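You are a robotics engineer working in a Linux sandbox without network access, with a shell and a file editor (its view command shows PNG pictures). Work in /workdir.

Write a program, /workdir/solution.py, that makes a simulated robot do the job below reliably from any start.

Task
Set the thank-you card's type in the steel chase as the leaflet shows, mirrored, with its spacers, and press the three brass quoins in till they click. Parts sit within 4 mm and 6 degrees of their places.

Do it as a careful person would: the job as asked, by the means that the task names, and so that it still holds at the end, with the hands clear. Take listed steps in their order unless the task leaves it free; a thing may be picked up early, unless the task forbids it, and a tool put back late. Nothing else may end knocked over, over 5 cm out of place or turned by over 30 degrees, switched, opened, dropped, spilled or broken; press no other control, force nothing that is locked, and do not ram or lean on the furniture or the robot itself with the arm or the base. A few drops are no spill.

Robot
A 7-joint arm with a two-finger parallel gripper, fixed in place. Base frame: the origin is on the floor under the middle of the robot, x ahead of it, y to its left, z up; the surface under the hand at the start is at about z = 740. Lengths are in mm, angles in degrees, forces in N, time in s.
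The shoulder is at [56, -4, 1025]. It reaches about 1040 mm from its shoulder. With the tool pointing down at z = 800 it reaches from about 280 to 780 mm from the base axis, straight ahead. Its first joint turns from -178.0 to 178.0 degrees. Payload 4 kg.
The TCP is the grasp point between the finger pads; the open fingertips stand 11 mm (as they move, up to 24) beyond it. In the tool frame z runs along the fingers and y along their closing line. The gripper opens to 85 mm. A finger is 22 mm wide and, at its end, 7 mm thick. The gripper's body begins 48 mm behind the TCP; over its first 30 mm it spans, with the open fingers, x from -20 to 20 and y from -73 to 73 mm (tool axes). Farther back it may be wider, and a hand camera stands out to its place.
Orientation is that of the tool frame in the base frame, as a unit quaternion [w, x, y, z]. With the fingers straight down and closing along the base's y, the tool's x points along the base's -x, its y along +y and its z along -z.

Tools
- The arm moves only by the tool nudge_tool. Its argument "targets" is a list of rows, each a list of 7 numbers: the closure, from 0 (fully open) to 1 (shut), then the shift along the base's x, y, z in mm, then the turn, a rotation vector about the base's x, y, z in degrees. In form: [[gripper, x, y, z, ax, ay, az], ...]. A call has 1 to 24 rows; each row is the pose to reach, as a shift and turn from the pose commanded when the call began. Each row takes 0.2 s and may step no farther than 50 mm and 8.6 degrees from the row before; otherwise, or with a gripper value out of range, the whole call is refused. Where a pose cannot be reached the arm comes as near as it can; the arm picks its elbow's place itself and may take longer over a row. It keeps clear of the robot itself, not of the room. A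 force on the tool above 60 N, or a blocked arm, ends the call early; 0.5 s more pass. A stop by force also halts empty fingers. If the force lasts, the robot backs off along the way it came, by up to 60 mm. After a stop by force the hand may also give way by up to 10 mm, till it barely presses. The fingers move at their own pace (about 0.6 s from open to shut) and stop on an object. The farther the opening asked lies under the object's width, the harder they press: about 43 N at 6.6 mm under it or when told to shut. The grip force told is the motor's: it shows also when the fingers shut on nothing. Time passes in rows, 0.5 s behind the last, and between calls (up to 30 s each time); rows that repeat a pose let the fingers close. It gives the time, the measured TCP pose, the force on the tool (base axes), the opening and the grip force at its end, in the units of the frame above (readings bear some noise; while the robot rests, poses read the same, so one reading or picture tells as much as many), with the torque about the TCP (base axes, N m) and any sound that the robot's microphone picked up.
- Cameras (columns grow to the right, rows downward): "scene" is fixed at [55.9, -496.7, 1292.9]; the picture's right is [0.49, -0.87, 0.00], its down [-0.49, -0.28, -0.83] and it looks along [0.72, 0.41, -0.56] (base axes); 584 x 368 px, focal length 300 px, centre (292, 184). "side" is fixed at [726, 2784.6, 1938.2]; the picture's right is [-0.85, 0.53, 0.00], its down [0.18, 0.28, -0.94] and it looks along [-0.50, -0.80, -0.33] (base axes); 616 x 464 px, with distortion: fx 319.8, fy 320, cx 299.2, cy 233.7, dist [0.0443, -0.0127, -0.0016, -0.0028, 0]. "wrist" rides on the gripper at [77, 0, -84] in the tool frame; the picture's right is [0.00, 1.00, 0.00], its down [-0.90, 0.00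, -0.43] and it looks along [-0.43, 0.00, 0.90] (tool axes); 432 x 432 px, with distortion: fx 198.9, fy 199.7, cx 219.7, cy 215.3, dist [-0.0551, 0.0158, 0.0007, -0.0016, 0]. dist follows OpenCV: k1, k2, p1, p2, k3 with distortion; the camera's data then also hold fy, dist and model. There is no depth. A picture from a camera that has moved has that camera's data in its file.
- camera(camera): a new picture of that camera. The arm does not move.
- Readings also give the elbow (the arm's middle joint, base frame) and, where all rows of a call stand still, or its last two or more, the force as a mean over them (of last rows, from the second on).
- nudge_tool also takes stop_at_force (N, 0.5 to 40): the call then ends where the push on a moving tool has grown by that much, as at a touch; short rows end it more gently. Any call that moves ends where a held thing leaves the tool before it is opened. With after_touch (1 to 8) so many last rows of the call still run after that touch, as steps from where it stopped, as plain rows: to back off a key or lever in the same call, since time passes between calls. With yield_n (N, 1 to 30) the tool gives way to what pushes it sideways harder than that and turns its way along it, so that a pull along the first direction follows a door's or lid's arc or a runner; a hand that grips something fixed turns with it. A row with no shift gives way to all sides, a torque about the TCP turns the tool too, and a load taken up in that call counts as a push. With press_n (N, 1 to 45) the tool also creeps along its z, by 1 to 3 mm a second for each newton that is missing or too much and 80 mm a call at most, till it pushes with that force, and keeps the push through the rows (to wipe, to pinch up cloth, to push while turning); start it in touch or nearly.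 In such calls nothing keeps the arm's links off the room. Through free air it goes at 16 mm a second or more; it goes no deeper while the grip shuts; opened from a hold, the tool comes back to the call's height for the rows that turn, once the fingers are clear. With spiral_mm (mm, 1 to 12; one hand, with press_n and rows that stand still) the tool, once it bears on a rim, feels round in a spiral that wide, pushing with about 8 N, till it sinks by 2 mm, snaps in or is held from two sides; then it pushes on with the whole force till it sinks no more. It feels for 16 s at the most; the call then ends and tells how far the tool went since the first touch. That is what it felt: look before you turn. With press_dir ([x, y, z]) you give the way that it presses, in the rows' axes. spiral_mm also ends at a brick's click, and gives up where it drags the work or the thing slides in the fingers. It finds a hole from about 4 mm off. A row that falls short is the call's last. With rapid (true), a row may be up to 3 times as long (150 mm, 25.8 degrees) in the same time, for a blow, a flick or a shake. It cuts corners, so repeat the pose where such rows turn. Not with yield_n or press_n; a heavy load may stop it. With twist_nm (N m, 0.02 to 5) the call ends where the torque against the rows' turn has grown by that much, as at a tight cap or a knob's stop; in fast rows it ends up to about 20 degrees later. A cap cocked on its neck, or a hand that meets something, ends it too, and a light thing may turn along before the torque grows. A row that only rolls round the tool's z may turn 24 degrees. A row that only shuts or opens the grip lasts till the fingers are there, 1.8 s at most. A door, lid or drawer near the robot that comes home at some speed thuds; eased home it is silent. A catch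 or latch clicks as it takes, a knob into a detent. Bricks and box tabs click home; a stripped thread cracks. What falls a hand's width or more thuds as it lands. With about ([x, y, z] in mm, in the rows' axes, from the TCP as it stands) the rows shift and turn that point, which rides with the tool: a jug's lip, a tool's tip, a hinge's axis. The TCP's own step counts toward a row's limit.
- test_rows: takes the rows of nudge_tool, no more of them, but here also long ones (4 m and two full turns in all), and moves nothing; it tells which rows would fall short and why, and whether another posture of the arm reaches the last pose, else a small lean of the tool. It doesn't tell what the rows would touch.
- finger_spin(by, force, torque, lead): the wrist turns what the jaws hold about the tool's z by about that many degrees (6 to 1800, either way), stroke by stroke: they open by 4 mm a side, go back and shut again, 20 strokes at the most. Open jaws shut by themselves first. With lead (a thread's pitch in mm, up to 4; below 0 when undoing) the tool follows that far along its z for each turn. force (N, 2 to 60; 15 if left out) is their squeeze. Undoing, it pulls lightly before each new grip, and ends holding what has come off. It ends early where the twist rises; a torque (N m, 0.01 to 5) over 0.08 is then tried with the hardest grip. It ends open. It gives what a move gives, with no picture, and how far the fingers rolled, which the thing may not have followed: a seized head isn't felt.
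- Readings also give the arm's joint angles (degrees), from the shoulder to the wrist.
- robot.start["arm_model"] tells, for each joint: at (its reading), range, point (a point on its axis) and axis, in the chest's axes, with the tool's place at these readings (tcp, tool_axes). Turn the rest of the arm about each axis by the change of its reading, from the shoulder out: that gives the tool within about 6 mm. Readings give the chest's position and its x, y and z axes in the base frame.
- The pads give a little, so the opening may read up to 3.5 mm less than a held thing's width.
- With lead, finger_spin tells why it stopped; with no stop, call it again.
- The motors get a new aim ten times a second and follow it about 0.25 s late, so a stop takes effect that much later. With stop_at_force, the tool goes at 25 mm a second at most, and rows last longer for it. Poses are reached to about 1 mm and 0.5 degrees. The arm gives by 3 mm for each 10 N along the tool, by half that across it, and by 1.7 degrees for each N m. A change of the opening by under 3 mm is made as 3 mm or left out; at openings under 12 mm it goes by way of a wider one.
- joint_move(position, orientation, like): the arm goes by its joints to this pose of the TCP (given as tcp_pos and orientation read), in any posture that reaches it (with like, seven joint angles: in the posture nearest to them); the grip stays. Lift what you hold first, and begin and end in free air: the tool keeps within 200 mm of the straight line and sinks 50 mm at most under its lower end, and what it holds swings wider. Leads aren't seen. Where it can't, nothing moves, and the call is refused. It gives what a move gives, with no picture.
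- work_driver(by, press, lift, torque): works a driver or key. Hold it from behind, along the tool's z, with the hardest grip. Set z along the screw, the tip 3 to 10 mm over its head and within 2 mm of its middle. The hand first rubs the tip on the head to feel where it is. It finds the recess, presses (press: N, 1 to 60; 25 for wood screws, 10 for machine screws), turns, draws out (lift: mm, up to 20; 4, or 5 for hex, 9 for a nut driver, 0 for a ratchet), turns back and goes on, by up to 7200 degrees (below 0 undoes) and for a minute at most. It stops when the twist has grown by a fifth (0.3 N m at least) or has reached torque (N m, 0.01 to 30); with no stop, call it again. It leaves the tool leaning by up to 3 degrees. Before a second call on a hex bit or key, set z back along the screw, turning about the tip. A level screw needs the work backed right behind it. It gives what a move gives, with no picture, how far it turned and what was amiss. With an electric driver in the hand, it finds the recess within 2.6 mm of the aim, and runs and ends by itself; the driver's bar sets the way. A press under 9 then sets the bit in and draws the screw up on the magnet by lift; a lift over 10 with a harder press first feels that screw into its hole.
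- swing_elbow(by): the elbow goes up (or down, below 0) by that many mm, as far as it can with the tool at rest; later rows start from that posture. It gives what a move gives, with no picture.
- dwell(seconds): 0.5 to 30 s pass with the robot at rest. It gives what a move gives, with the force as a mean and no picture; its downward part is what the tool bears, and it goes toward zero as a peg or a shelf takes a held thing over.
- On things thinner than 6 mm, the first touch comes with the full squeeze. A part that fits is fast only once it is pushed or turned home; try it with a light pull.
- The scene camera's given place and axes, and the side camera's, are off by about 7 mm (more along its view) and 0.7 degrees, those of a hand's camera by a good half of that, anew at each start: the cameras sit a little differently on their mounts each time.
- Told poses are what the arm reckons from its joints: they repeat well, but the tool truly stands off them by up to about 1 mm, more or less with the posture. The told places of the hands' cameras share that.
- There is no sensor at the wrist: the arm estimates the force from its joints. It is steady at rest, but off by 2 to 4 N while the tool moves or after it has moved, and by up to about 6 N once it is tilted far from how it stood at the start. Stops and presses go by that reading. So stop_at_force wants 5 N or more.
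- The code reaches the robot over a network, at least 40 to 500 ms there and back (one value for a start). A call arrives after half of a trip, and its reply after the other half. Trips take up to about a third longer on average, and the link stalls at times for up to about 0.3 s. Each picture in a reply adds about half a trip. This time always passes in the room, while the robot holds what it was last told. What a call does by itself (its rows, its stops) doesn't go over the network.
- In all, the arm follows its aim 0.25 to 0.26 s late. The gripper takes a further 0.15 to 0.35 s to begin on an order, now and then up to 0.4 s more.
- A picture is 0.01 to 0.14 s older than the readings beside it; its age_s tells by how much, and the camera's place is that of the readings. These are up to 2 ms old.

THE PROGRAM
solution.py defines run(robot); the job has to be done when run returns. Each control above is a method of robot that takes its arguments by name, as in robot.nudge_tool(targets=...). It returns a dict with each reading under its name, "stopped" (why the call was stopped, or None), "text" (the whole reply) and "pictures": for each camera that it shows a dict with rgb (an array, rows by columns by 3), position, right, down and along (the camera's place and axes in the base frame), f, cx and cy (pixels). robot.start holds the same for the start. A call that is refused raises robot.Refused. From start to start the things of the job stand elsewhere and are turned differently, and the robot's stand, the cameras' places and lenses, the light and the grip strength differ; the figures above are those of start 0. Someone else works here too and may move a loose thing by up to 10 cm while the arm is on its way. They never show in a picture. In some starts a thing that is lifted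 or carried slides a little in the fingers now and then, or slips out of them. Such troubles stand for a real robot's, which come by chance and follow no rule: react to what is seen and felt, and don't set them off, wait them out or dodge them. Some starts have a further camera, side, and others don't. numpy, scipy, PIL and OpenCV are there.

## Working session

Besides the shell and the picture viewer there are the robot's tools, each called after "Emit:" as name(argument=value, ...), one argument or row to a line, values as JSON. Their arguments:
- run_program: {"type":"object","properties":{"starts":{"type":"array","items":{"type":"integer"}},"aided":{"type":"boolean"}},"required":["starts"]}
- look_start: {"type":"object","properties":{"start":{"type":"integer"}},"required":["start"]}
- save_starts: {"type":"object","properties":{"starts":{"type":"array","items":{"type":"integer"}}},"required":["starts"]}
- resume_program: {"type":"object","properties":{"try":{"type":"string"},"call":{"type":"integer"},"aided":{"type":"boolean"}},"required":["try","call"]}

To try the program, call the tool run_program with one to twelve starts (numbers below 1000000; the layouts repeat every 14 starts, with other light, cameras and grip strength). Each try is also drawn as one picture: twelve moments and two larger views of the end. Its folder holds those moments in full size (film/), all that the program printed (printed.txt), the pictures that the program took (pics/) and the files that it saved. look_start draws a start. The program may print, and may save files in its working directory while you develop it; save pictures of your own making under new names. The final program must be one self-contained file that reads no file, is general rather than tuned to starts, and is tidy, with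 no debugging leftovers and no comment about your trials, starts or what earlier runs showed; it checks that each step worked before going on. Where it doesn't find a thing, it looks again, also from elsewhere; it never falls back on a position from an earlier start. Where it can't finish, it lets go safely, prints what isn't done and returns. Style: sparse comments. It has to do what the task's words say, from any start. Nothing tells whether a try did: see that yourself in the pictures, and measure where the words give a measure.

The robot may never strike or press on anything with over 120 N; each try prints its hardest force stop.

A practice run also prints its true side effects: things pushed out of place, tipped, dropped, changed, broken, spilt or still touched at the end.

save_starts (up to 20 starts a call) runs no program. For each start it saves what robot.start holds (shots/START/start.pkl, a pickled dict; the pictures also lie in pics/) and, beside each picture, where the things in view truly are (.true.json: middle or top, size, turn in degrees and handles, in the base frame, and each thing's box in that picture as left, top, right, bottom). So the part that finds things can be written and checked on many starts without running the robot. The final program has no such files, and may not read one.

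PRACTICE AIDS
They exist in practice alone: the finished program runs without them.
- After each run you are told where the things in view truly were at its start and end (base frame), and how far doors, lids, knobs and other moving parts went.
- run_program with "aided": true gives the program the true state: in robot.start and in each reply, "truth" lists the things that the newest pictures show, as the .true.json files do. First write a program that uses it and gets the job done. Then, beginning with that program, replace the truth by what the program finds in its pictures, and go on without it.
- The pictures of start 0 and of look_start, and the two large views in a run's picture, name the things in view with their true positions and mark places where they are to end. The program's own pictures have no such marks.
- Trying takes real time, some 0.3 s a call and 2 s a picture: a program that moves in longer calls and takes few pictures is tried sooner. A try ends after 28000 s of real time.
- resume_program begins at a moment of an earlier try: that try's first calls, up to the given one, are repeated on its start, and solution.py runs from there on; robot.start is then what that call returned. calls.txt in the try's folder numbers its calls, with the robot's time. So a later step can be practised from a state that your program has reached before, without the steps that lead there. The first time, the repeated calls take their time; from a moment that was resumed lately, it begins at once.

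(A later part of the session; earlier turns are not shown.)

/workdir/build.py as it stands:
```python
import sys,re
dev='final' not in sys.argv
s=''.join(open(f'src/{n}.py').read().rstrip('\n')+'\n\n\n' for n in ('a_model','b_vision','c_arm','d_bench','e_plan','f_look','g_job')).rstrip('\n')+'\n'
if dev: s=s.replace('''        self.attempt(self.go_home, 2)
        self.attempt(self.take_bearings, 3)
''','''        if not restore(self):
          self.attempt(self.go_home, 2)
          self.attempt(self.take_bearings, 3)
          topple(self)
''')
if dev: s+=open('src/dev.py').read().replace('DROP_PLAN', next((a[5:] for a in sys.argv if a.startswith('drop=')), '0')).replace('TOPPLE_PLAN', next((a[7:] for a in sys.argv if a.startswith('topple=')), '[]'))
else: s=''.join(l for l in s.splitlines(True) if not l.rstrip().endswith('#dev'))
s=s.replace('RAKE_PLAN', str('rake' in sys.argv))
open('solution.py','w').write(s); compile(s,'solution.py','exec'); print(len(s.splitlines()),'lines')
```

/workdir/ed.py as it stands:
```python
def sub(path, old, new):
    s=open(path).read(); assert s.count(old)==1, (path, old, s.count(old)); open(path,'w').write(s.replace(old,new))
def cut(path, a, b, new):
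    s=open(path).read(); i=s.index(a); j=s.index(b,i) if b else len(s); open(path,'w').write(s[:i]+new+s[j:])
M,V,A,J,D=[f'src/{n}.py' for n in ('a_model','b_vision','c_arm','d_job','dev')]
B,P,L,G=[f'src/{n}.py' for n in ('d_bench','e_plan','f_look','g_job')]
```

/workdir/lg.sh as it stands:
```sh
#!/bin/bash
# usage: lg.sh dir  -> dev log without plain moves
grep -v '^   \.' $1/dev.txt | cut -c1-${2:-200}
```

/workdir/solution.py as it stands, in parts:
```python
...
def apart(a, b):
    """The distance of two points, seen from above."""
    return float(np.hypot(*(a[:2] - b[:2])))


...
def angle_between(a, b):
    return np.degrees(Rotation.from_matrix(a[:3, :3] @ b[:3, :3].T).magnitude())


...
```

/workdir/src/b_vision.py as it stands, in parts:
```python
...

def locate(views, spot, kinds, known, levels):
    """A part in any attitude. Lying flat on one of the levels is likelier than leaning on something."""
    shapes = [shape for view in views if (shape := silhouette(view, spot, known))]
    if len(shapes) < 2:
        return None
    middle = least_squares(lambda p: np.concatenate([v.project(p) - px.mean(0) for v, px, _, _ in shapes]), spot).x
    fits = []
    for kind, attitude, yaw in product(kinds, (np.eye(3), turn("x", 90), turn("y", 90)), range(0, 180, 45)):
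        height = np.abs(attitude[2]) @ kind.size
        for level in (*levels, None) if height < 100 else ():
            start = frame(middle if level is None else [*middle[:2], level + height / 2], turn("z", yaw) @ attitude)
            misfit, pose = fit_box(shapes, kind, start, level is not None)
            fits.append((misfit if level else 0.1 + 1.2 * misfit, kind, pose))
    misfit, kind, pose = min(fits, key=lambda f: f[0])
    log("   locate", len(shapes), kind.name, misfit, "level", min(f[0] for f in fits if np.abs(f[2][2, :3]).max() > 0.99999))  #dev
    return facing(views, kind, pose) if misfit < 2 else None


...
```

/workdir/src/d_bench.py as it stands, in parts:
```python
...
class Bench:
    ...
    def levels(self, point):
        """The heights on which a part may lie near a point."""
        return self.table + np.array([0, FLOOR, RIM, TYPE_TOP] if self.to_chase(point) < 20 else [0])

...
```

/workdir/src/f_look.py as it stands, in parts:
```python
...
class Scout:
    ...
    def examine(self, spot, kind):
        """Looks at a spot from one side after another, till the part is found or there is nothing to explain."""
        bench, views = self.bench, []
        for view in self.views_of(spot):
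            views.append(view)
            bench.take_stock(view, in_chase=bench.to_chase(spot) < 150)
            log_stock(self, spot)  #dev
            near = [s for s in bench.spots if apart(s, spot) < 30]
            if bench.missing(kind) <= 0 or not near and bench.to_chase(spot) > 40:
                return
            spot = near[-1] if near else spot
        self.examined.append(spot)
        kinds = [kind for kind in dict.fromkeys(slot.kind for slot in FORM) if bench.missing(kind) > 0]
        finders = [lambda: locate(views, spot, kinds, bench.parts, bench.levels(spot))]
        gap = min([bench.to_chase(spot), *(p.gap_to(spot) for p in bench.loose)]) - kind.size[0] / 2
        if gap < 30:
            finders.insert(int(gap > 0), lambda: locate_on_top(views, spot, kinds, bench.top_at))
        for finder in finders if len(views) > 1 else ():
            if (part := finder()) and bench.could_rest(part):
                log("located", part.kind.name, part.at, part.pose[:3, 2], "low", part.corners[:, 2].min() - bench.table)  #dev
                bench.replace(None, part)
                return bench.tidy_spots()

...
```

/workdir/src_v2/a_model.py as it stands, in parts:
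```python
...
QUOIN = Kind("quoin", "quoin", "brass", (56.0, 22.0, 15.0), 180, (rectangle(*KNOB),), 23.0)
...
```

```bash
cd /workdir && python3 - <<'E'
from ed import *
sub(V,'''misfit if level else 0.1 + 1.2 * misfit''','''misfit if level else 1.2 * misfit + (0.3 if kind is QUOIN else 0.1)''')
sub(V,'def locate(views, spot, kinds, known, levels):','def locate(views, spot, kinds, known, levels, tolerance=2):')
sub(V,'if misfit < 2 else None','if misfit < tolerance else None')
sub(L,'bench.parts, bench.levels(spot))]','bench.parts, bench.levels(spot), 1 + self.surveys)]')
E
python3 build.py; python3 q40.py | grep -v "^runs"; grep -n "761\.\|76[0-9]\.[0-9] " runs/026_start39/calls.txt | head; grep checkpoint runs/026_start39/dev.txt | tail -3; cat src/g_job.py
```

```text
2139 lines
      locate 3 quoin 0.42 level 0.42
   6 0.5s (array([ 367. , -420. ,  751.3]), array([ 0.95, -0.32,  0.  ]), np.float64(0.0))
      locate 2 quoin 0.84 level 0.94
   6 0.4s (array([ 537.1, -626.3,  745.7]), array([-0.57,  0.61,  0.55]), np.float64(-10.4))
      locate 3 quoin 0.57 level 0.57
   6 0.5s (array([ 465.2, -540.9,  751.3]), array([-0.98, -0.17, -0.  ]), np.float64(0.0))
      locate 3 quoin 0.37 level 0.37
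   6 0.5s (array([ 441.8, -257.3,  751.5]), array([ 0.26,  0.97, -0.  ]), np.float64(0.0))
   6 0.0s None
      locate 6 quoin 0.45 level 0.45
   6 0.8s (array([ 424.7, -249.9,  751.1]), array([ 0.89, -0.45,  0.  ]), np.float64(0.0))
      locate 6 quoin 0.61 level 0.61
   6 0.8s (array([618.5,  89.1, 751.5]), array([-0.33, -0.94,  0.  ]), np.float64(0.0))
      locate 6 quoin 13.09 level 13.92
   6 0.8s None
      locate 6 quoin 0.63 level 1.64
   6 0.8s (array([591.2,  68.9, 763.4]), array([-0.14,  0.94,  0.32]), np.float64(-1.2))
      locate 6 quoin 0.36 level 0.36
   6 0.8s (array([ 364.6, -422.3,  751.4]), array([ 0.95, -0.32,  0.  ]), np.float64(0.0))
      locate 6 quoin 0.38 level 0.38
   6 0.8s (array([ 490.2, -512.4,  751.3]), array([-0.93, -0.36, -0.  ]), np.float64(0.0))
      locate 6 quoin 0.51 level 0.51
   6 0.8s (array([ 636.8, -335.4,  751.3]), array([ 0.97, -0.22,  0.  ]), np.float64(0.0))
470:470 761.0 s nudge_tool
471:471 762.0 s nudge_tool
472:472 764.8 s nudge_tool
473:473 765.3 s camera
474:474 766.7 s nudge_tool
475:475 767.2 s camera
476:476 768.8 s nudge_tool
477:477 769.4 s camera
   . checkpoint ck15 658.8
   . checkpoint ck16 693.3
   . checkpoint ck17 728.5
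# ---------------------------------------------------------------- the job

SQUEEZE = 7.0
FINGER_GAP = 9.5
ACROSS = np.array([1.0, 0.0, 0.0])   # along the lines of type, from the first wall towards the side quoin


class Job(Scout):
    def __init__(self, robot):
        super().__init__(robot)
        self.pushes = self.regrips = 0
        self.locked = set()      # the slots whose quoins have clicked
        self.disturbed = False   # something went wrong near what is set

    # ------------------------------------------------------------ fetching

    def sight(self, slot):
        """Brings the hand before a part for the slot, and plans the grasp from a picture taken there."""
        arm, bench, chosen = self.arm, self.bench, None
        for _ in range(7):
            parts = [chosen] if chosen else self.find(slot.kind)
            parts = [p for p in parts if bench.to_chase(p.at) < 0 or p.askew] or parts
            grasps = [g for p in parts if (g := self.plan.best_grasp(p, slot))]
            if not grasps:
                self.rake(parts[0])
                chosen = None
                continue
            grasp = min(grasps, key=lambda g: g.cost + apart(g.part.at, arm.aim[:3, 3]) / 100)
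            log_grasp(self, grasp)  #dev
            before, old = grasp.pose @ frame(-STAND_OFF * UP), grasp.part
            arm.opening = grasp.opening
            if chosen and np.linalg.norm(before[:3, 3] - arm.aim[:3, 3]) < 12 and angle_between(before, arm.aim) < 8:
                return grasp
            self.travel(before)
            if old.askew:
                return grasp
            view = self.look()
            bench.doubt(old)
            bench.replace(None, refit(view, old))
            bench.take_stock(view, in_chase=bench.to_chase(old.at) < 0)
            close = [p for p in bench.loose if p.distance < 260 and apart(p.at, old.at) < 25]
            chosen = next((p for p in close if p.kind is slot.kind), None)
            if not chosen:
                bench.refuted.append(old)
                self.examined = []
                self.search(slot.kind, old.at)
        raise Setback(f"there is no hold on the {slot.kind.name}")

    def pick(self, slot):
        """Takes a part for the slot. Tells whether the hold is fit for setting it."""
        arm, bench, kind = self.arm, self.bench, slot.kind
        grasp = self.sight(slot)
        above = max(grasp.part.top + 4, bench.table + 27) - arm.lowest_tip(grasp.pose, grasp.width)
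        arm.go(shifted(grasp.pose, above * UP))
        bench.replace(grasp.part, None)
        arm.lost = closed = grasp.closed
        self.plan.tried.append(grasp)
        arm.go(grasp.pose, step=4, stop_at_force=7)
        if arm.pose[2, 3] > grasp.pose[2, 3] + 2.2:
            raise Setback("a finger came down on something")
        widths = [grasp.width, *([*kind.size, kind.height] if grasp.part.askew else [])]
        arm.grip(min(widths) - SQUEEZE)
        log("closed", grasp.width, arm.width)  #dev
        if min(abs(arm.width - width) for width in widths) > 3.5:
            raise Setback(f"the fingers missed the {kind.name}")
        if grasp.exact:
            self.plan.tried = []
        if kind in (NARROW_DARK, NARROW_PALE) and grasp.width > 16 and abs(arm.width - kind.size[2]) < 0.8:
            arm.lost = None
            bench.replace(None, on_its_side(closed))
            raise Setback(f"the {kind.name} lies on its side")
        fit = grasp.exact
        if fit:
            view = self.look()
            seen = Part(kind, fit_flat(view, kind, closed.pose, outline=False))
            evidence = (mark_likeness(view, kind, seen.pose) if kind.family == "type"
                        else outline_support(view, kind, seen.pose)[1])
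            log("gripped", apply(inverse(closed.pose), seen.pose[:3, 3])[:2], yaw_of(inverse(closed.pose) @ seen.pose), evidence)  #dev
            fit = evidence > 0.45 - 0.05 * self.regrips and apart(seen.at, closed.at) < 4 and angle_between(seen.pose, closed.pose) < 3.5
            closed = seen if fit else closed
            self.regrips = 0 if fit else self.regrips + 1
        arm.held, arm.lost = closed.moved(inverse(arm.pose)), None
        arm.go(shifted(arm.aim, max(15, bench.table + CARRY - closed.corners[:, 2].min()) * UP), step=15)
        self.plan.tried, bench.refuted = [], []
        return fit

    def release(self, spare, lying):
        arm = self.arm
        arm.held = None
        self.bench.replace(None, lying)
        arm.grip(arm.width + spare)
        arm.go(arm.aim @ frame(-32 * UP), step=10)

    def lay_aside(self, slot):
        arm, bench = self.arm, self.bench
        tool = self.plan.free_spot(slot)
        self.travel(shifted(tool, CARRY * UP))
        arm.go(shifted(tool, 14 * UP))
        arm.move(shifted(tool, -1.5 * UP), step=4, stop_at_force=6)
        part = arm.held.moved(arm.pose)
        log("laid", part.at, part.tilt)  #dev
        if part.tilt < 8:
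            self.release(6, Part(part.kind, flat(*part.at[:2], bench.table, yaw_of(part.pose)), 0.8, 300))
        else:
            arm.lost = part
            self.release(6, None)

    def rake(self, part):
        """Draws a part that no grasp reaches nearer, with the fingertips behind it."""
        arm = self.arm
        self.bench.doubt(part)
        self.bench.refuted.append(part)
        pose = self.plan.rake(part)
        log("rake", part.kind.name, part.at)  #dev
        forward = along(yaw_of(pose))
        arm.opening = 14
        self.travel(shifted(pose, CARRY * UP))
        arm.go(pose, step=5, stop_at_force=9)
        arm.move(shifted(pose, -110 * forward), step=5, stop_at_force=12)
        arm.go(shifted(arm.aim, 5 * forward), shifted(arm.aim, CARRY * UP), step=15)
        self.seek(part.moved(frame(-40 * forward)))

    # ------------------------------------------------------------ setting

    def tool_for(self, pose):
        """The tool's pose that brings the held part to a pose in the chase, as far as the fingertips clear the rim."""
        tool = self.bench.chase @ pose @ inverse(self.arm.held.pose)
        return shifted(tool, max(0, self.bench.table + RIM + 1.2 - self.arm.lowest_tip(tool)) * UP)

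    def lower(self, *poses):
        """A part that has slid down in the fingers meets the floor early; one that stops higher is on something."""
        arm = self.arm
        if arm.move(*[self.tool_for(p) for p in poses], step=3, stop_at_force=9):
            foot = arm.held.moved(arm.pose).corners[:, 2].min() - self.bench.table
            log("lower stopped", foot, arm.force)  #dev
            if foot > RIM - 2 or arm.held.kind.family != "type":
                raise Setback(f"the {arm.held.kind.name} came down on something")
            arm.held = arm.held.moved(frame((foot - FLOOR) * UP))

    def insert(self, slot):
        arm, kind = self.arm, slot.kind
        seats = self.plan.seats(slot, inverse(arm.held.pose))
        if not seats:
            raise Setback(f"the {kind.name} is held the wrong way round")
        seat = seats[0]
        gap = FINGER_GAP if slot.beside_type else {"type": 3, "spacer": 4, "quoin": -0.2}[kind.family]
        lengthwise = ACROSS * (slot.yaw == 0 and kind is not QUOIN)
        entry = shifted(seat, gap * slot.outward + 3 * lengthwise)
        clear = 3 * lengthwise + 3 * slot.outward * (kind.family == "type")
        self.travel(self.tool_for(shifted(entry, (CARRY - FLOOR) * UP + clear)))
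        self.follow_chase(self.look())
        if kind.stuff == "dark wood":
            self.tip_in(slot, entry)
        else:
            arm.go(self.tool_for(shifted(entry, 25 * UP)))
            self.lower(*self.shimmy(entry) if kind is QUOIN else (), shifted(entry, 0.5 * UP))
        log_tool(self, seat)  #dev
        rest = entry if kind is QUOIN else shifted(seat, gap * slot.outward * slot.beside_type + 0.5 * UP)
        inward = -1.2 * (lengthwise + slot.outward * (not slot.beside_type))
        if kind is not QUOIN and inward.any():
            arm.go(self.tool_for(shifted(rest, inward)), step=2)
            log_tool(self, seat)  #dev
            arm.go(self.tool_for(shifted(rest, inward / 6)))
        self.pushes, arm.clicked = 0, False
        lying = Part(kind, self.bench.chase @ flat(*rest[:2, 3], FLOOR, yaw_of(rest)), 0.8)
        self.release(4.5 if kind.family == "spacer" else 6, lying)

    def shimmy(self, entry):
        """A quoin is moved from side to side as it enters its notch."""
        steps = (0, 3), (1.1, 0.3), (-1.1, -0.7), (1.1, -1.7)
        return [entry @ frame((side, 0, RIM - FLOOR + height)) for side, height in steps]

    def tip_in(self, slot, entry):
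        """A dark spacer is nearly as long as the chase: one end goes in first and finds the wall."""
        end = np.array([entry[0, 3], slot.y + slot.kind.size[0] / 2, FLOOR])

        def tipped(forward, height, angle):
            return frame(end + [0, forward, height], turn("x", -angle)) @ frame(-end) @ entry

        self.arm.go(self.tool_for(tipped(-3, 22, 3)))
        self.lower(tipped(-3, 11.5, 3))
        self.arm.go(self.tool_for(tipped(1.6, 11.5, 3)), step=2)
        self.lower(tipped(1.3, 11.5, 0), tipped(0.3, 9, 0), entry)

    # ------------------------------------------------------------ checking and locking

    def within(self, slot, part, inward, outward, twist):
        """Whether a part rests in the chase no farther from its place than this, towards the walls and the quoins."""
        shift, turned_by = slot.error(self.bench.local(part.pose))
        gaps = [shift @ slot.outward, shift[0] if slot.yaw == 0 else shift[1] * (slot.kind is QUOIN)]
        return (part.kind is slot.kind and not part.askew and abs(turned_by) < twist
                and -inward < min(gaps) and max(gaps) < outward and np.linalg.norm(shift) < max(20, outward + 5))

    def near_its_place(self, slot):
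        pushable = (15, 12) if slot.kind.marks else (23, 5)
        limits = (3.3, 4.5) if slot.kind is QUOIN or self.pushes > 3 else pushable
        return next((p for p in self.bench.loose if self.within(slot, p, 3.3, *limits)), None)

    def measure(self, view, slot, part):
        """A part at or near its place as this view shows it, or None. Neighbours hide most of its outline."""
        kind = slot.kind
        outward, across = (self.bench.chase[:3, :3] @ way for way in (slot.outward, ACROSS))
        for b, a in product((0, 5, 10) if slot.yaw == 0 else (0,), (0, 4, -4, 8)):
            pose = fit_flat(view, kind, shifted(part.pose, a * outward + b * across), outline=False)
            if kind.family == "spacer":
                score = min(wood_share(view, kind, pose, any_wood=True), edge_support(view, kind, pose, outward),
                            0.3 + edge_support(view, kind, pose, across))
            else:
                score = outline_support(view, kind, pose)[1] + 0.1 if kind is QUOIN else mark_likeness(view, kind, pose)
            log("   measure", kind.name, a, b, *slot.error(self.bench.local(pose)), score)  #dev
            if score > 0.7:
                return Part(kind, pose, 0.8)
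        return None

    def inspect(self, slot, part):
        for view in self.views_of(part.at, hand_at(part.at, hand(yaw_of(self.arm.aim)), [10, 0, 120])):
            self.follow_chase(view)
            if seen := self.measure(view, slot, part):
                self.bench.replace(part, seen)
                return seen
        self.bench.replace(part, None)
        self.arm.lost = part
        raise Setback(f"the {slot.kind.name} is not where it was put")

    def push_home(self, slot, part):
        """Pushes a part against its neighbours if it needs that, and tells whether it did."""
        if self.within(slot, part, 3.3, *((3.3, 4.5) if self.pushes > 1 or slot.kind is QUOIN else (2.0, 3.0))):
            return False
        if self.near_its_place(slot) is not part:
            raise Setback(f"the {slot.kind.name} is off its place")
        self.pushes += 1
        length, width, _ = slot.kind.size
        shift, twist = slot.error(self.bench.local(part.pose))
        slant = abs(np.sin(np.radians(twist)))
        home = np.array([slot.x, slot.y, RIM + (1.5 if slot.kind.marks else -3.5)])
        if slot.yaw == 0 and shift[0] > 2:
            self.hook(home + [length / 2, shift[1], 0], ACROSS, shift[0] + slant * width / 2)
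        if shift @ slot.outward > 2 or abs(twist) > 3:
            y = SIDE_NOTCH if slot.yaw else slot.y
            for x in [slot.x] if slot.yaw or slot.kind.marks else FOOT_NOTCHES:
                gap = shift @ slot.outward + slant * (apart(home, np.array([x, y])) + 11)
                self.hook(np.array([x, y, home[2]]) + width / 2 * slot.outward, slot.outward, gap)
        self.bench.replace(part, Part(slot.kind, self.bench.chase @ slot.pose, 0.8))
        return True

    def hook(self, face, outward, gap):
        """Draws a part's side to face with one fingertip. The hand leans so that the other one clears the type."""
        arm, chase = self.arm, self.bench.chase
        heading = yaw_of(chase) + np.degrees(np.arctan2(outward[1], outward[0])) + 90
        side = 1 if abs(wrap(heading - arm.polar(chase[:3, 3])[1])) < 90 else -1
        rotation = hand(heading + 90 - 90 * side, lean=10 * side)
        space = np.array([RIGHT + NOTCH_DEPTH, BOTTOM - NOTCH_DEPTH, 0]) @ outward - face @ outward
        start = min(gap + 2.5, (gap + space - 7.3) / 2)

        def tip_at(away, height=0.0):
            point = apply(chase, face + away * outward + height * UP)
            return hand_at(point, rotation, [0, side * OPEN / 2, fingertip(OPEN)])

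        arm.opening = OPEN
        self.travel(tip_at(start, 30))
        arm.go(tip_at(start, 9))
        arm.go(tip_at(start), step=2, stop_at_force=9)
        arm.go(tip_at(-4.5), tip_at(-4.5), step=3)
        log("pushed", (apply(self.bench.local(arm.pose), [0, side * OPEN / 2, fingertip(OPEN)]) - face) @ outward, arm.force)  #dev
        arm.go(tip_at(2), tip_at(2, 15), step=5)

    def secure(self, slot, part):
        """Feels whether a close-fitting part lies on the floor, and presses a quoin till it clicks."""
        arm, bench, kind = self.arm, self.bench, slot.kind
        if kind.stuff != "dark wood" and kind is not QUOIN or slot in self.locked:
            return
        top = slot.pose[:3, 3] + kind.height * UP + 5 * slot.outward * (kind is not QUOIN)
        top = apply(bench.chase, top)
        rise = self.touch(top, arm.handy(yaw_of(bench.chase) + slot.yaw, top), above=18)
        touched = arm.aim
        if kind is QUOIN and rise < 5:
            for depth in (9, 12, 15, 18):
                arm.go(*[shifted(touched, -depth * UP)] * 3, step=2.5)
                log("press", depth, arm.pose[2, 3] - touched[2, 3], arm.force, arm.clicked)  #dev
                if arm.clicked or arm.force[2] > 42:
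                    break
        arm.go(touched, shifted(touched, 20 * UP), step=10)
        if kind is QUOIN and arm.clicked:
            self.locked.add(slot)
        elif kind is QUOIN or rise > 3.5:
            bench.replace(part, Part(kind, shifted(part.pose, rise * UP), askew=True))
            raise Setback(f"the {kind.name} did not go in")

    def sits(self, view, slot):
        if slot.kind.family == "spacer":
            return wood_share(view, slot.kind, self.bench.chase @ slot.pose, any_wood=True) > 0.6
        part = self.measure(view, slot, self.bench.placed[slot])
        return part is not None and self.within(slot, part, 3.6, 3.6, 5.5)

    def check_form(self):
        """Looks over all that is set; what seems amiss counts as loose again."""
        bench = self.bench
        doubtful = [slot for slot in bench.placed if slot not in self.locked]
        for view in self.views_of(bench.chase[:3, 3]):
            self.follow_chase(view)
            doubtful = [slot for slot in doubtful if not self.sits(view, slot)]
            log("form checked", [s.kind.name for s in doubtful] or "")  #dev
            if not doubtful:
                return
        for slot in doubtful:
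            bench.replace(None, bench.placed.pop(slot))

    # ------------------------------------------------------------ the whole

    def back_off(self):
        arm = self.arm
        with suppress(Setback, arm.robot.Refused):
            if not arm.held and arm.width > arm.opening + 2:
                arm.grip(arm.width + 8)
            arm.move(shifted(arm.aim, np.clip(self.bench.table + 60 - arm.lowest_tip(arm.aim), 0, 45) * UP), step=10)
            if arm.strained:
                self.go_home()

    def attempt(self, step, times, *arguments):
        """Repeats a step till it tells that it is done, backing off after each setback."""
        trouble = "it would not come right"
        for _ in range(times):
            try:
                if step(*arguments) is not False:
                    return
            except (Setback, self.arm.robot.Refused, ValueError, cv2.error) as setback:
                log("SETBACK", self.arm.state["time"], setback, "" if isinstance(setback, Setback) else __import__("traceback").format_exc())  #dev
                print("setback", self.arm.state["time"], str(setback)[:90])  #dev
                trouble = setback
                self.disturbed |= any(apart(p.at, self.arm.pose[:3, 3]) < 160 for p in self.bench.placed.values())
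                self.back_off()
        raise Unfinished(trouble)

    def advance(self, slot):
        """Takes the next step towards filling a slot. Tells whether it is time for another slot."""
        arm, bench = self.arm, self.bench
        if arm.held:
            self.lay_aside(slot)
        if arm.lost:
            lost, arm.lost = arm.lost, None
            self.seek(lost)
        covered = bench.missing(slot.kind) > 0 or any(p.askew and bench.to_chase(p.at) < 30 for p in bench.loose)
        if self.disturbed and not covered:
            self.disturbed = False
            self.check_form()
            return slot is not self.left_to_do()[0]
        part = self.near_its_place(slot)
        if part is None:
            if self.pick(slot):
                self.insert(slot)
            return False
        part = self.inspect(slot, part)
        if self.push_home(slot, part):
            return False
        self.secure(slot, part)
        bench.replace(part, None)
        bench.placed[slot] = part
        return True

    def left_to_do(self):
        return [slot for slot in FORM if slot not in self.bench.placed]

    def work(self):
        self.attempt(self.go_home, 2)
        self.attempt(self.take_bearings, 3)
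        for _ in range(len(FORM) + 8):
            if not self.left_to_do():
                return
            slot, self.pushes = self.left_to_do()[0], 0
            checkpoint(self)  #dev
            log("=====", slot.kind.name, self.arm.state["time"])  #dev
            self.attempt(self.advance, 20, slot)
            if not self.left_to_do() or slot.kind is not QUOIN and self.left_to_do()[0].kind is QUOIN:
                self.attempt(self.check_form, 3)
        raise Unfinished("parts keep seeming out of place")

    def withdraw(self):
        arm = self.arm
        with suppress(Unfinished):
            self.attempt(lambda: arm.held and self.lay_aside(self.left_to_do()[0]), 3)
        if arm.held:
            with suppress(Setback, arm.robot.Refused):
                arm.move(shifted(arm.aim, (self.bench.table - arm.lowest_tip(arm.aim)) * UP), step=4, stop_at_force=6)
                self.release(6, None)
        self.back_off()
        with suppress(Setback, arm.robot.Refused):
            self.travel(frame(arm.spot(390, 0, self.bench.table + 220), hand(0, 10)))


def run(robot):
    job = Job(robot)
    try:
        job.work()
    except Exception as reason:
        print(f"Stopped: {reason}.")
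        log("UNFINISHED", __import__("traceback").format_exc())  #dev
    job.withdraw()
    names = [slot.kind.name for slot in job.left_to_do()]
    print(f"Not set: {', '.join(names)}." if names else "The form is set and its three quoins have clicked.")
    log("END", names or "all set", job.arm.state["time"])  #dev
```

```bash
cd /workdir && echo /workdir/runs/026_start39/ck17.pkl > resume.txt && sed -n 466,472p runs/026_start39/calls.txt && cat src/c_arm.py | sed -n 1,206p
```

```text
466 755.7 s nudge_tool
467 757.7 s nudge_tool
468 758.2 s camera
469 759.5 s nudge_tool
470 761.0 s nudge_tool
471 762.0 s nudge_tool
472 764.8 s nudge_tool
# ---------------------------------------------------------------- the arm

OPEN = 85.0
UPPER_ARM, FOREARM, WRIST_LENGTH = 420.8, 314.4, 309.5
WRIST_REACH = (275.0, 720.0)
ROLL_LIMIT, BEND_LIMIT = 160.0, 108.0


class Setback(Exception):
    """A step went wrong and may be tried again."""


class Unfinished(Exception):
    """The job cannot be finished."""


def hand(heading, tilt=0.0, lean=0.0):
    """The camera's side faces heading; tilt points the fingers that way, lean across it."""
    return turn("z", heading) @ turn("y", -tilt) @ turn("x", lean) @ np.diag([1.0, -1.0, -1.0])


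def hand_at(point, rotation, tool_point):
    """The tool's pose that brings one of its points to a place."""
    return frame(point - rotation @ np.asarray(tool_point, float), rotation)


def angle_between(a, b):
    return np.degrees(Rotation.from_matrix(a[:3, :3] @ b[:3, :3].T).magnitude())


def between(a, b, share):
    swing = Rotation.from_matrix(b[:3, :3] @ a[:3, :3].T).as_rotvec()
    return frame(a[:3, 3] + share * (b[:3, 3] - a[:3, 3]), Rotation.from_rotvec(share * swing).as_matrix() @ a[:3, :3])


@lru_cache(None)
def hand_shape(opening):
    """Points on the hand's surface and between its fingertips, in the tool frame."""
    y, z = opening / 2, fingertip(opening)
    fingers = [grid([-11, 0, 11], [-y - thick, -y, y, y + thick], [z - back])
               for thick, back in ((6.5, 0), (12.5, 6.5), (12.5, 18), (12.5, 30))]
    links = grid([-19, 19], [-y - 30, 0, y + 30], [-25, -48, -78])
    knuckles = grid([-19, 19], np.array([-1, 1]) * (63 + 0.12 * opening), [-55, -78])
    body = [np.array([46 * along(a) - back * UP for a in range(0, 360, 30)]) for back in (78, 120, 180, 260)]
    camera = grid([55, 78, 100], [-25, 0, 25], [-110, -78])
    return np.vstack([*fingers, z * UP, links, knuckles, *body, camera])


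class Arm:
    def __init__(self, robot):
        self.robot = robot
        self.shoulder = np.array(robot.start["chest position"]) + [60, 0, 0]
        self.note(robot.start)
        self.aim, self.opening = self.pose, OPEN
        self.held = None   # a Part in the tool frame
        self.lost = None   # a Part that is no longer where it was last known
        self.clicked = self.strained = False

    def note(self, state):
        w, *xyz = state["orientation"]
        self.state, self.pose = state, frame(state["tcp_pos"], Rotation.from_quat([*xyz, w]).as_matrix())

    @property
    def width(self):
        return max(0.0, self.state["width"])

    @property
    def force(self):
        return np.array(self.state["wrist_force"])

    def lowest_tip(self, pose, opening=None):
        opening = self.width if opening is None else opening
        return apply(pose, grid([-11, 11], [-opening / 2 - 6, opening / 2 + 6], [fingertip(opening)]))[:, 2].min()

    def polar(self, point):
        x, y = point[:2] - self.shoulder[:2]
        return np.hypot(x, y), np.degrees(np.arctan2(y, x))

    def spot(self, radius, bearing, z):
        return np.array([*self.shoulder[:2], z]) + radius * along(bearing)

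    def roll(self, pose):
        return wrap(yaw_of(pose) - self.polar(pose[:3, 3])[1])

    def handy(self, heading, point):
        """Of a heading and its opposite, the one that the wrist turns to more easily at a point."""
        rolls = [wrap(h - self.polar(point)[1]) for h in (heading, heading + 180)]
        return heading + 180 * np.argmin([abs(r - self.roll(self.aim)) + 360 * (abs(r) > 150) for r in rolls])

    def stretch(self, pose):
        return np.linalg.norm(apply(pose, -WRIST_LENGTH * UP) - self.shoulder)

    def bend(self, pose):
        """The angle between the forearm and the hand with the elbow up, below 0 where the wrist has to flip."""
        wrist, span = apply(pose, -WRIST_LENGTH * UP), self.stretch(pose)
        radius, bearing = self.polar(wrist)
        droop = np.arccos(np.clip((span ** 2 + FOREARM ** 2 - UPPER_ARM ** 2) / (2 * span * FOREARM), -1, 1))
        slope = np.arctan2(wrist[2] - self.shoulder[2], radius) - droop
        out, up = pose[:3, 2] @ along(bearing), pose[2, 2]
        angle = np.arccos(np.clip(out * np.cos(slope) + up * np.sin(slope), -1, 1))
        return np.copysign(np.degrees(angle), out * np.sin(slope) - up * np.cos(slope))

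    @property
    def flipped(self):
        return self.state["joint angles"][5] < 4 or abs(self.state["joint angles"][4]) > 110

    def reaches(self, pose):
        return (WRIST_REACH[0] < self.stretch(pose) < WRIST_REACH[1] and self.polar(pose[:3, 3])[0] > 240
                and abs(self.roll(pose)) < ROLL_LIMIT and abs(self.bend(pose)) < BEND_LIMIT)

    def picture(self):
        time.sleep(0.4)   # a picture is older than its readings, so the arm has to be at rest
        picture = self.robot.camera(camera="wrist")["pictures"]["wrist"]
        axes = Rotation.from_matrix([picture["right"], picture["down"], picture["along"]]).as_matrix()
        self.pose = hand_at(np.array(picture["position"]), axes.T @ CAMERA_AXES, CAMERA_AT)
        log("   . pic", self.pose[:3, 3] - self.aim[:3, 3], Rotation.from_matrix(self.pose[:3, :3] @ self.aim[:3, :3].T).as_rotvec(degrees=True))  #dev
        self.aim = between(self.aim, self.pose, 0.35)   # rows are relative, so the reckoned aim may drift
        return picture

    def unwind(self, pose):
        """Goes to a pose in free air by the joints, into the posture with the elbow above the arm."""
        x, y, z, w = Rotation.from_matrix(pose[:3, :3]).as_quat().tolist()
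        like = [self.polar(pose[:3, 3])[1], 20, 0, 90, 0, 70, self.roll(pose)]
        self.note(self.robot.joint_move(position=pose[:3, 3].tolist(), orientation=[w, x, y, z],
                                        like=[float(a) for a in like]))
        self.aim, self.strained = self.pose, False
        log("unwind", self.state["tcp_pos"], self.state["joint angles"], self.state["stopped"])  #dev

    def keep_elbow_up(self):
        if abs(self.state["joint angles"][2]) > (60 if self.held else 40):
            log("   . elbow", self.state["joint angles"], self.state["tcp_pos"])  #dev
            with suppress(self.robot.Refused):
                self.note(self.robot.swing_elbow(by=200))
            log("   . elbow", self.state["joint angles"], self.state["tcp_pos"])  #dev

    def run(self, poses, **options):
        """One row for each pose. Tells why the arm stopped early, if it did."""
        for first in range(0, len(poses), 24):
            chunk = poses[first:first + 24]
            rows = [[1 - self.opening / OPEN, *(p[:3, 3] - self.aim[:3, 3]),
                     *Rotation.from_matrix(p[:3, :3] @ self.aim[:3, :3].T).as_rotvec(degrees=True)] for p in chunk]
            rows = tamper(self, rows, options)  #dev
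            self.note(self.robot.nudge_tool(targets=np.array(rows).tolist(), **options))
            log_move(self, chunk[-1], len(rows), options)  #dev
            self.strained |= "out of reach" in self.state["text"]
            stopped = self.state["stopped"] or self.strained and "it fell short"
            self.clicked |= any(sound in self.state["text"] for sound in ("snap", "click"))
            self.aim = self.pose if stopped else chunk[-1]
            stopped = tampered(self, chunk, stopped)  #dev
            if self.held and (self.width < self.opening + 2 or "left the tool" in (stopped or "")):
                self.lost, self.held = self.held.moved(self.pose), None
                raise Setback(f"the {self.lost.kind.name} slipped out")
            if stopped:
                return stopped
        return None

    def line(self, start, goal, step):
        length = np.linalg.norm(goal[:3, 3] - start[:3, 3])
        count = 1 + int(max(length / step, angle_between(goal, start) / min(8, step / 2)))
        return [between(start, goal, k / count) for k in range(1, count + 1)]

    def move(self, *goals, step=20.0, **options):
        return self.run([p for a, b in zip((self.aim, *goals), goals) for p in self.line(a, b, step)], **options)

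    def go(self, *goals, **options):
        """A move that should meet nothing."""
        if stopped := self.move(*goals, **options):
            raise Setback(f"the arm stopped: {stopped}")

    def grip(self, opening):
        self.opening = float(np.clip(opening, 0, OPEN))
        self.run([self.aim])

    def swing(self, start, goal, bow, shares):
        """Poses on a bowed arc round the shoulder, along which the last joint never passes its stop."""
        ends = np.array([[*self.polar(p[:3, 3]), p[2, 3], self.roll(p)] for p in (start, goal)])
        attitudes = [frame(rotation=turn("z", -yaw_of(p)) @ p[:3, :3]) for p in (start, goal)]
        poses = []
        for share in shares:
            radius, bearing, z, roll = ends[0] + share * (ends[1] - ends[0])
            radius += 4 * bow * share * (1 - share)
            poses.append(flat(*self.spot(radius, bearing, z), bearing + roll) @ between(*attitudes, share))
        return poses

    def travel(self, goal, height, cost_of):
        """Goes to a far pose on the cheapest arc that is no lower than height."""
        self.keep_elbow_up()
        start, end = (shifted(p, max(0, height - p[2, 3]) * UP) for p in (self.aim, goal))
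        step, sweep = (25, 6) if self.held else (42, 7.5)
        shares, span = np.linspace(0, 1, 17), apart(start[:3, 3], end[:3, 3])
        routes = []
        for bow in (b for b in (0, -40, 40, -90, 90, -160, 160, -240) if abs(b) <= span):
            poses = self.swing(start, end, bow, shares)
            rows = np.cumsum([0] + [max(np.linalg.norm(b[:3, 3] - a[:3, 3]) / step, angle_between(a, b) / sweep, 1e-6)
                                    for a, b in zip(poses, poses[1:])])
            cost = rows[-1] * (1 + np.mean([cost_of(p) + 30 * (not self.reaches(p)) for p in poses[1:-1]]))
            routes.append((cost, bow, rows))
        _, bow, rows = min(routes, key=lambda route: route[0])
        poses = self.swing(start, end, bow, np.interp(np.linspace(0, rows[-1], 2 + int(rows[-1]))[1:], rows, shares))
        rise = self.line(self.aim, start, step) if start[2, 3] > self.aim[2, 3] + 0.5 else []
        fall = self.line(end, goal, 20) if end[2, 3] > goal[2, 3] + 0.5 else []
        if stopped := self.run(rise + poses + fall):
            raise Setback(f"the arm stopped: {stopped}")
        if np.linalg.norm(self.pose[:3, 3] - goal[:3, 3]) > 8 or angle_between(self.pose, goal) > 4:
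            self.strained = True
            raise Setback("the arm fell short")
```

Emit:
resume_program(
  try="026_start39",
  call=471,
)

```text
start 39: the program ran to its end; ended at 846 s after 52 calls; force stops 0; side effects: none; picture: runs/027_start39/film.png
truly, at the start (base frame, mm): steel chase middle [624.0, 99.0, 749.0], turned -90.0 degrees; wide dark spacer middle [761.0, -263.0, 747.0], turned 108.0 degrees; narrow dark spacer middle [656.0, -275.0, 747.0], turned -77.0 degrees; wide pale spacer middle [477.0, -353.0, 747.0], turned -160.0 degrees; letter t type middle [563.0, 281.0, 752.0], turned -151.0 degrees; letter h type middle [669.0, 391.0, 752.0], turned -179.0 degrees; letter a type middle [568.0, 561.0, 752.0], turned -174.0 degrees; letter n type middle [382.0, 487.0, 752.0], turned 141.0 degrees; letter k type middle [563.0, 481.0, 752.0], turned 154.0 degrees; narrow pale spacer middle [602.0, -163.0, 747.0], turned 1.0 degrees; heart ornament middle [451.0, 282.0, 752.0], turned 123.0 degrees; letter y type middle [765.0, 276.0, 752.0], turned -60.0 degrees; letter o type middle [378.0, 211.0, 752.0], turned -95.0 degrees; letter u type middle [426.0, 134.0, 752.0], turned -27.0 degrees; heart ornament middle [466.0, 357.0, 752.0], turned -47.0 degrees; narrow pale spacer middle [493.0, -228.0, 747.0], turned -11.0 degrees
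truly, at the end (base frame, mm): steel chase middle [624.0, 99.0, 749.0], turned -90.0 degrees; wide dark spacer middle [625.0, 191.0, 751.0], turned 180.0 degrees; narrow dark spacer middle [625.0, 19.0, 751.0], turned 0.0 degrees; wide pale spacer middle [692.0, 103.0, 751.0], turned -90.0 degrees; letter t type middle [654.0, 42.0, 756.0], turned -90.0 degrees; letter h type middle [654.0, 71.0, 756.0], turned -90.0 degrees; letter a type middle [654.0, 104.0, 756.0], turned -90.0 degrees; letter n type middle [654.0, 135.0, 756.0], turned 90.0 degrees; letter k type middle [654.0, 164.0, 756.0], turned -90.0 degrees; narrow pale spacer middle [624.0, 103.0, 751.0], turned 90.0 degrees; heart ornament middle [595.0, 43.0, 756.0], turned -90.0 degrees; letter y type middle [595.0, 74.0, 756.0], turned -90.0 degrees; letter o type middle [595.0, 105.0, 756.0], turned 90.0 degrees; letter u type middle [595.0, 135.0, 756.0], turned -90.0 degrees; heart ornament middle [595.0, 164.0, 756.0], turned -90.0 degrees; narrow pale spacer middle [565.0, 103.0, 751.0], turned 90.0 degrees
The form is set and its three quoins have clicked.
```

```bash
cd /workdir && ./lg.sh runs/027_start39 170 | head -50; python3 - <<'E'
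from ed import *
sub(G,'''            fit = evidence > 0.45 - 0.05 * self.regrips and apart(seen.at, closed.at) < 4 and angle_between(seen.pose, closed.pose) < 3.5
''','''            as_planned = apart(seen.at, closed.at) < 4 and angle_between(seen.pose, closed.pose) < 3.5
            fit = as_planned and evidence > 0.45 - 0.05 * self.regrips
''')
E
python3 build.py final; awk 'length>120{print FILENAME": "FNR}' solution.py; python3 unused.py; python3 build.py; cat build.py
```

```text
===== quoin 762
grasp quoin [695.45 -415.49] 59.61 tilt 0 score 0.96 exact False cost 34.34 tilt 15 roll 2.76 skew 0 w 56 open 70 room 100
   refit quoin [0 0] -0 1 0 1
examine [ 637. -339.] 0  spots [[641 -334]]
examine [ 641. -334.] 0  spots [[640 -336]]
examine [ 640. -336.] 0  spots [[639 -334]]
examine [ 639. -334.] 0  spots [[640 -331]]
examine [ 640. -331.] 0  spots [[642 -334]]
examine [ 642. -334.] 0  spots [[643 -334]]
   locate 6 quoin 0.55 level 0.55
   contrast [0.98 -0.22 0] [1.79]
   contrast [0.98 -0.22 0] [1.79]
   contrast [-0.98 0.22 -0] [0.49 0.63]
   contrast [-0.98 0.22 -0] [0.49 0.63]
located quoin [636.55 -335.3 751.34] [0.98 -0.22 0] low 0
grasp quoin [636.55 -335.3] 77.52 tilt 90 score 0 exact False cost 63.62 tilt 0 roll 17.69 skew 0 w 56 open 70 room 100
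closed 56 56
laid [640.27 -334.22 753.9] 34.17
examine [ 640. -334.] 1 ['quoin(638,-335,128;0.95)'] spots 
grasp quoin [638.3 -334.95] 128.21 tilt 0 score 0.95 exact True cost 1.53 tilt 0 roll -21.72 skew 0 w 22 open 36 room 100
   refit quoin [0.24 -0.13] -0.09 1 1 1
grasp quoin [638.25 -334.67] 128.12 tilt 0 score 1 exact True cost 1.09 tilt 0 roll -21.83 skew 0 w 22 open 36 room 100
closed 22 22
gripped [-0.51 -0.37] 0.08 1
   follow [0.73 -0.39] -0.04 0.97
part at [-0.03 -0.17 11.02] [0.1 -0.02 0.16] F [0.2 0.8 -0.1]
   follow [0.21 0] 0.02 0.99
   measure quoin 0 0 [-1.13 -0.43 0] -0.65 1.1
touch 0.96 [0.5 1 2.9]
press 9 -0.3 [-4.4 1.2 17.1] False
press 12 -0.4 [-4.7 1.1 21.5] False
press 15 -1.1 [-6.9 1.3 25.4] True
   follow [-0.59 0.13] -0.02 0.99
   measure K 0 0 [-0.24 0.54 -0] 0 0.99
   measure N 0 0 [-0.11 0.48 -0] -0.24 0.99
   measure A 0 0 [-0.29 0.6 -0] 0.02 0.99
   measure H 0 0 [-0.65 0.54 -0] 0.05 0.99
   measure T 0 0 [-1.03 0.62 -0] 0.11 0.98
   measure heart 0 0 [-0.3 0.96 -0] 0.07 0.99
   measure U 0 0 [-0.67 0.6 -0] 0.2 0.98
   measure O 0 0 [-0.95 0.76 -0] -0.21 0.98
   measure Y 0 0 [-0.94 0.79 -0] -0.07 0.98
   measure heart 0 0 [-0.77 1.16 -0] 0.21 0.98
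form checked 
END all set 845.5
1997 lines
set()
undefined set()
2140 lines
import sys,re
dev='final' not in sys.argv
s=''.join(open(f'src/{n}.py').read().rstrip('\n')+'\n\n\n' for n in ('a_model','b_vision','c_arm','d_bench','e_plan','f_look','g_job')).rstrip('\n')+'\n'
if dev: s=s.replace('''        self.attempt(self.go_home, 2)
        self.attempt(self.take_bearings, 3)
''','''        if not restore(self):
          self.attempt(self.go_home, 2)
          self.attempt(self.take_bearings, 3)
          topple(self)
''')
if dev: s+=open('src/dev.py').read().replace('DROP_PLAN', next((a[5:] for a in sys.argv if a.startswith('drop=')), '0')).replace('TOPPLE_PLAN', next((a[7:] for a in sys.argv if a.startswith('topple=')), '[]'))
else: s=''.join(l for l in s.splitlines(True) if not l.rstrip().endswith('#dev'))
s=s.replace('RAKE_PLAN', str('rake' in sys.argv))
open('solution.py','w').write(s); compile(s,'solution.py','exec'); print(len(s.splitlines()),'lines')
```

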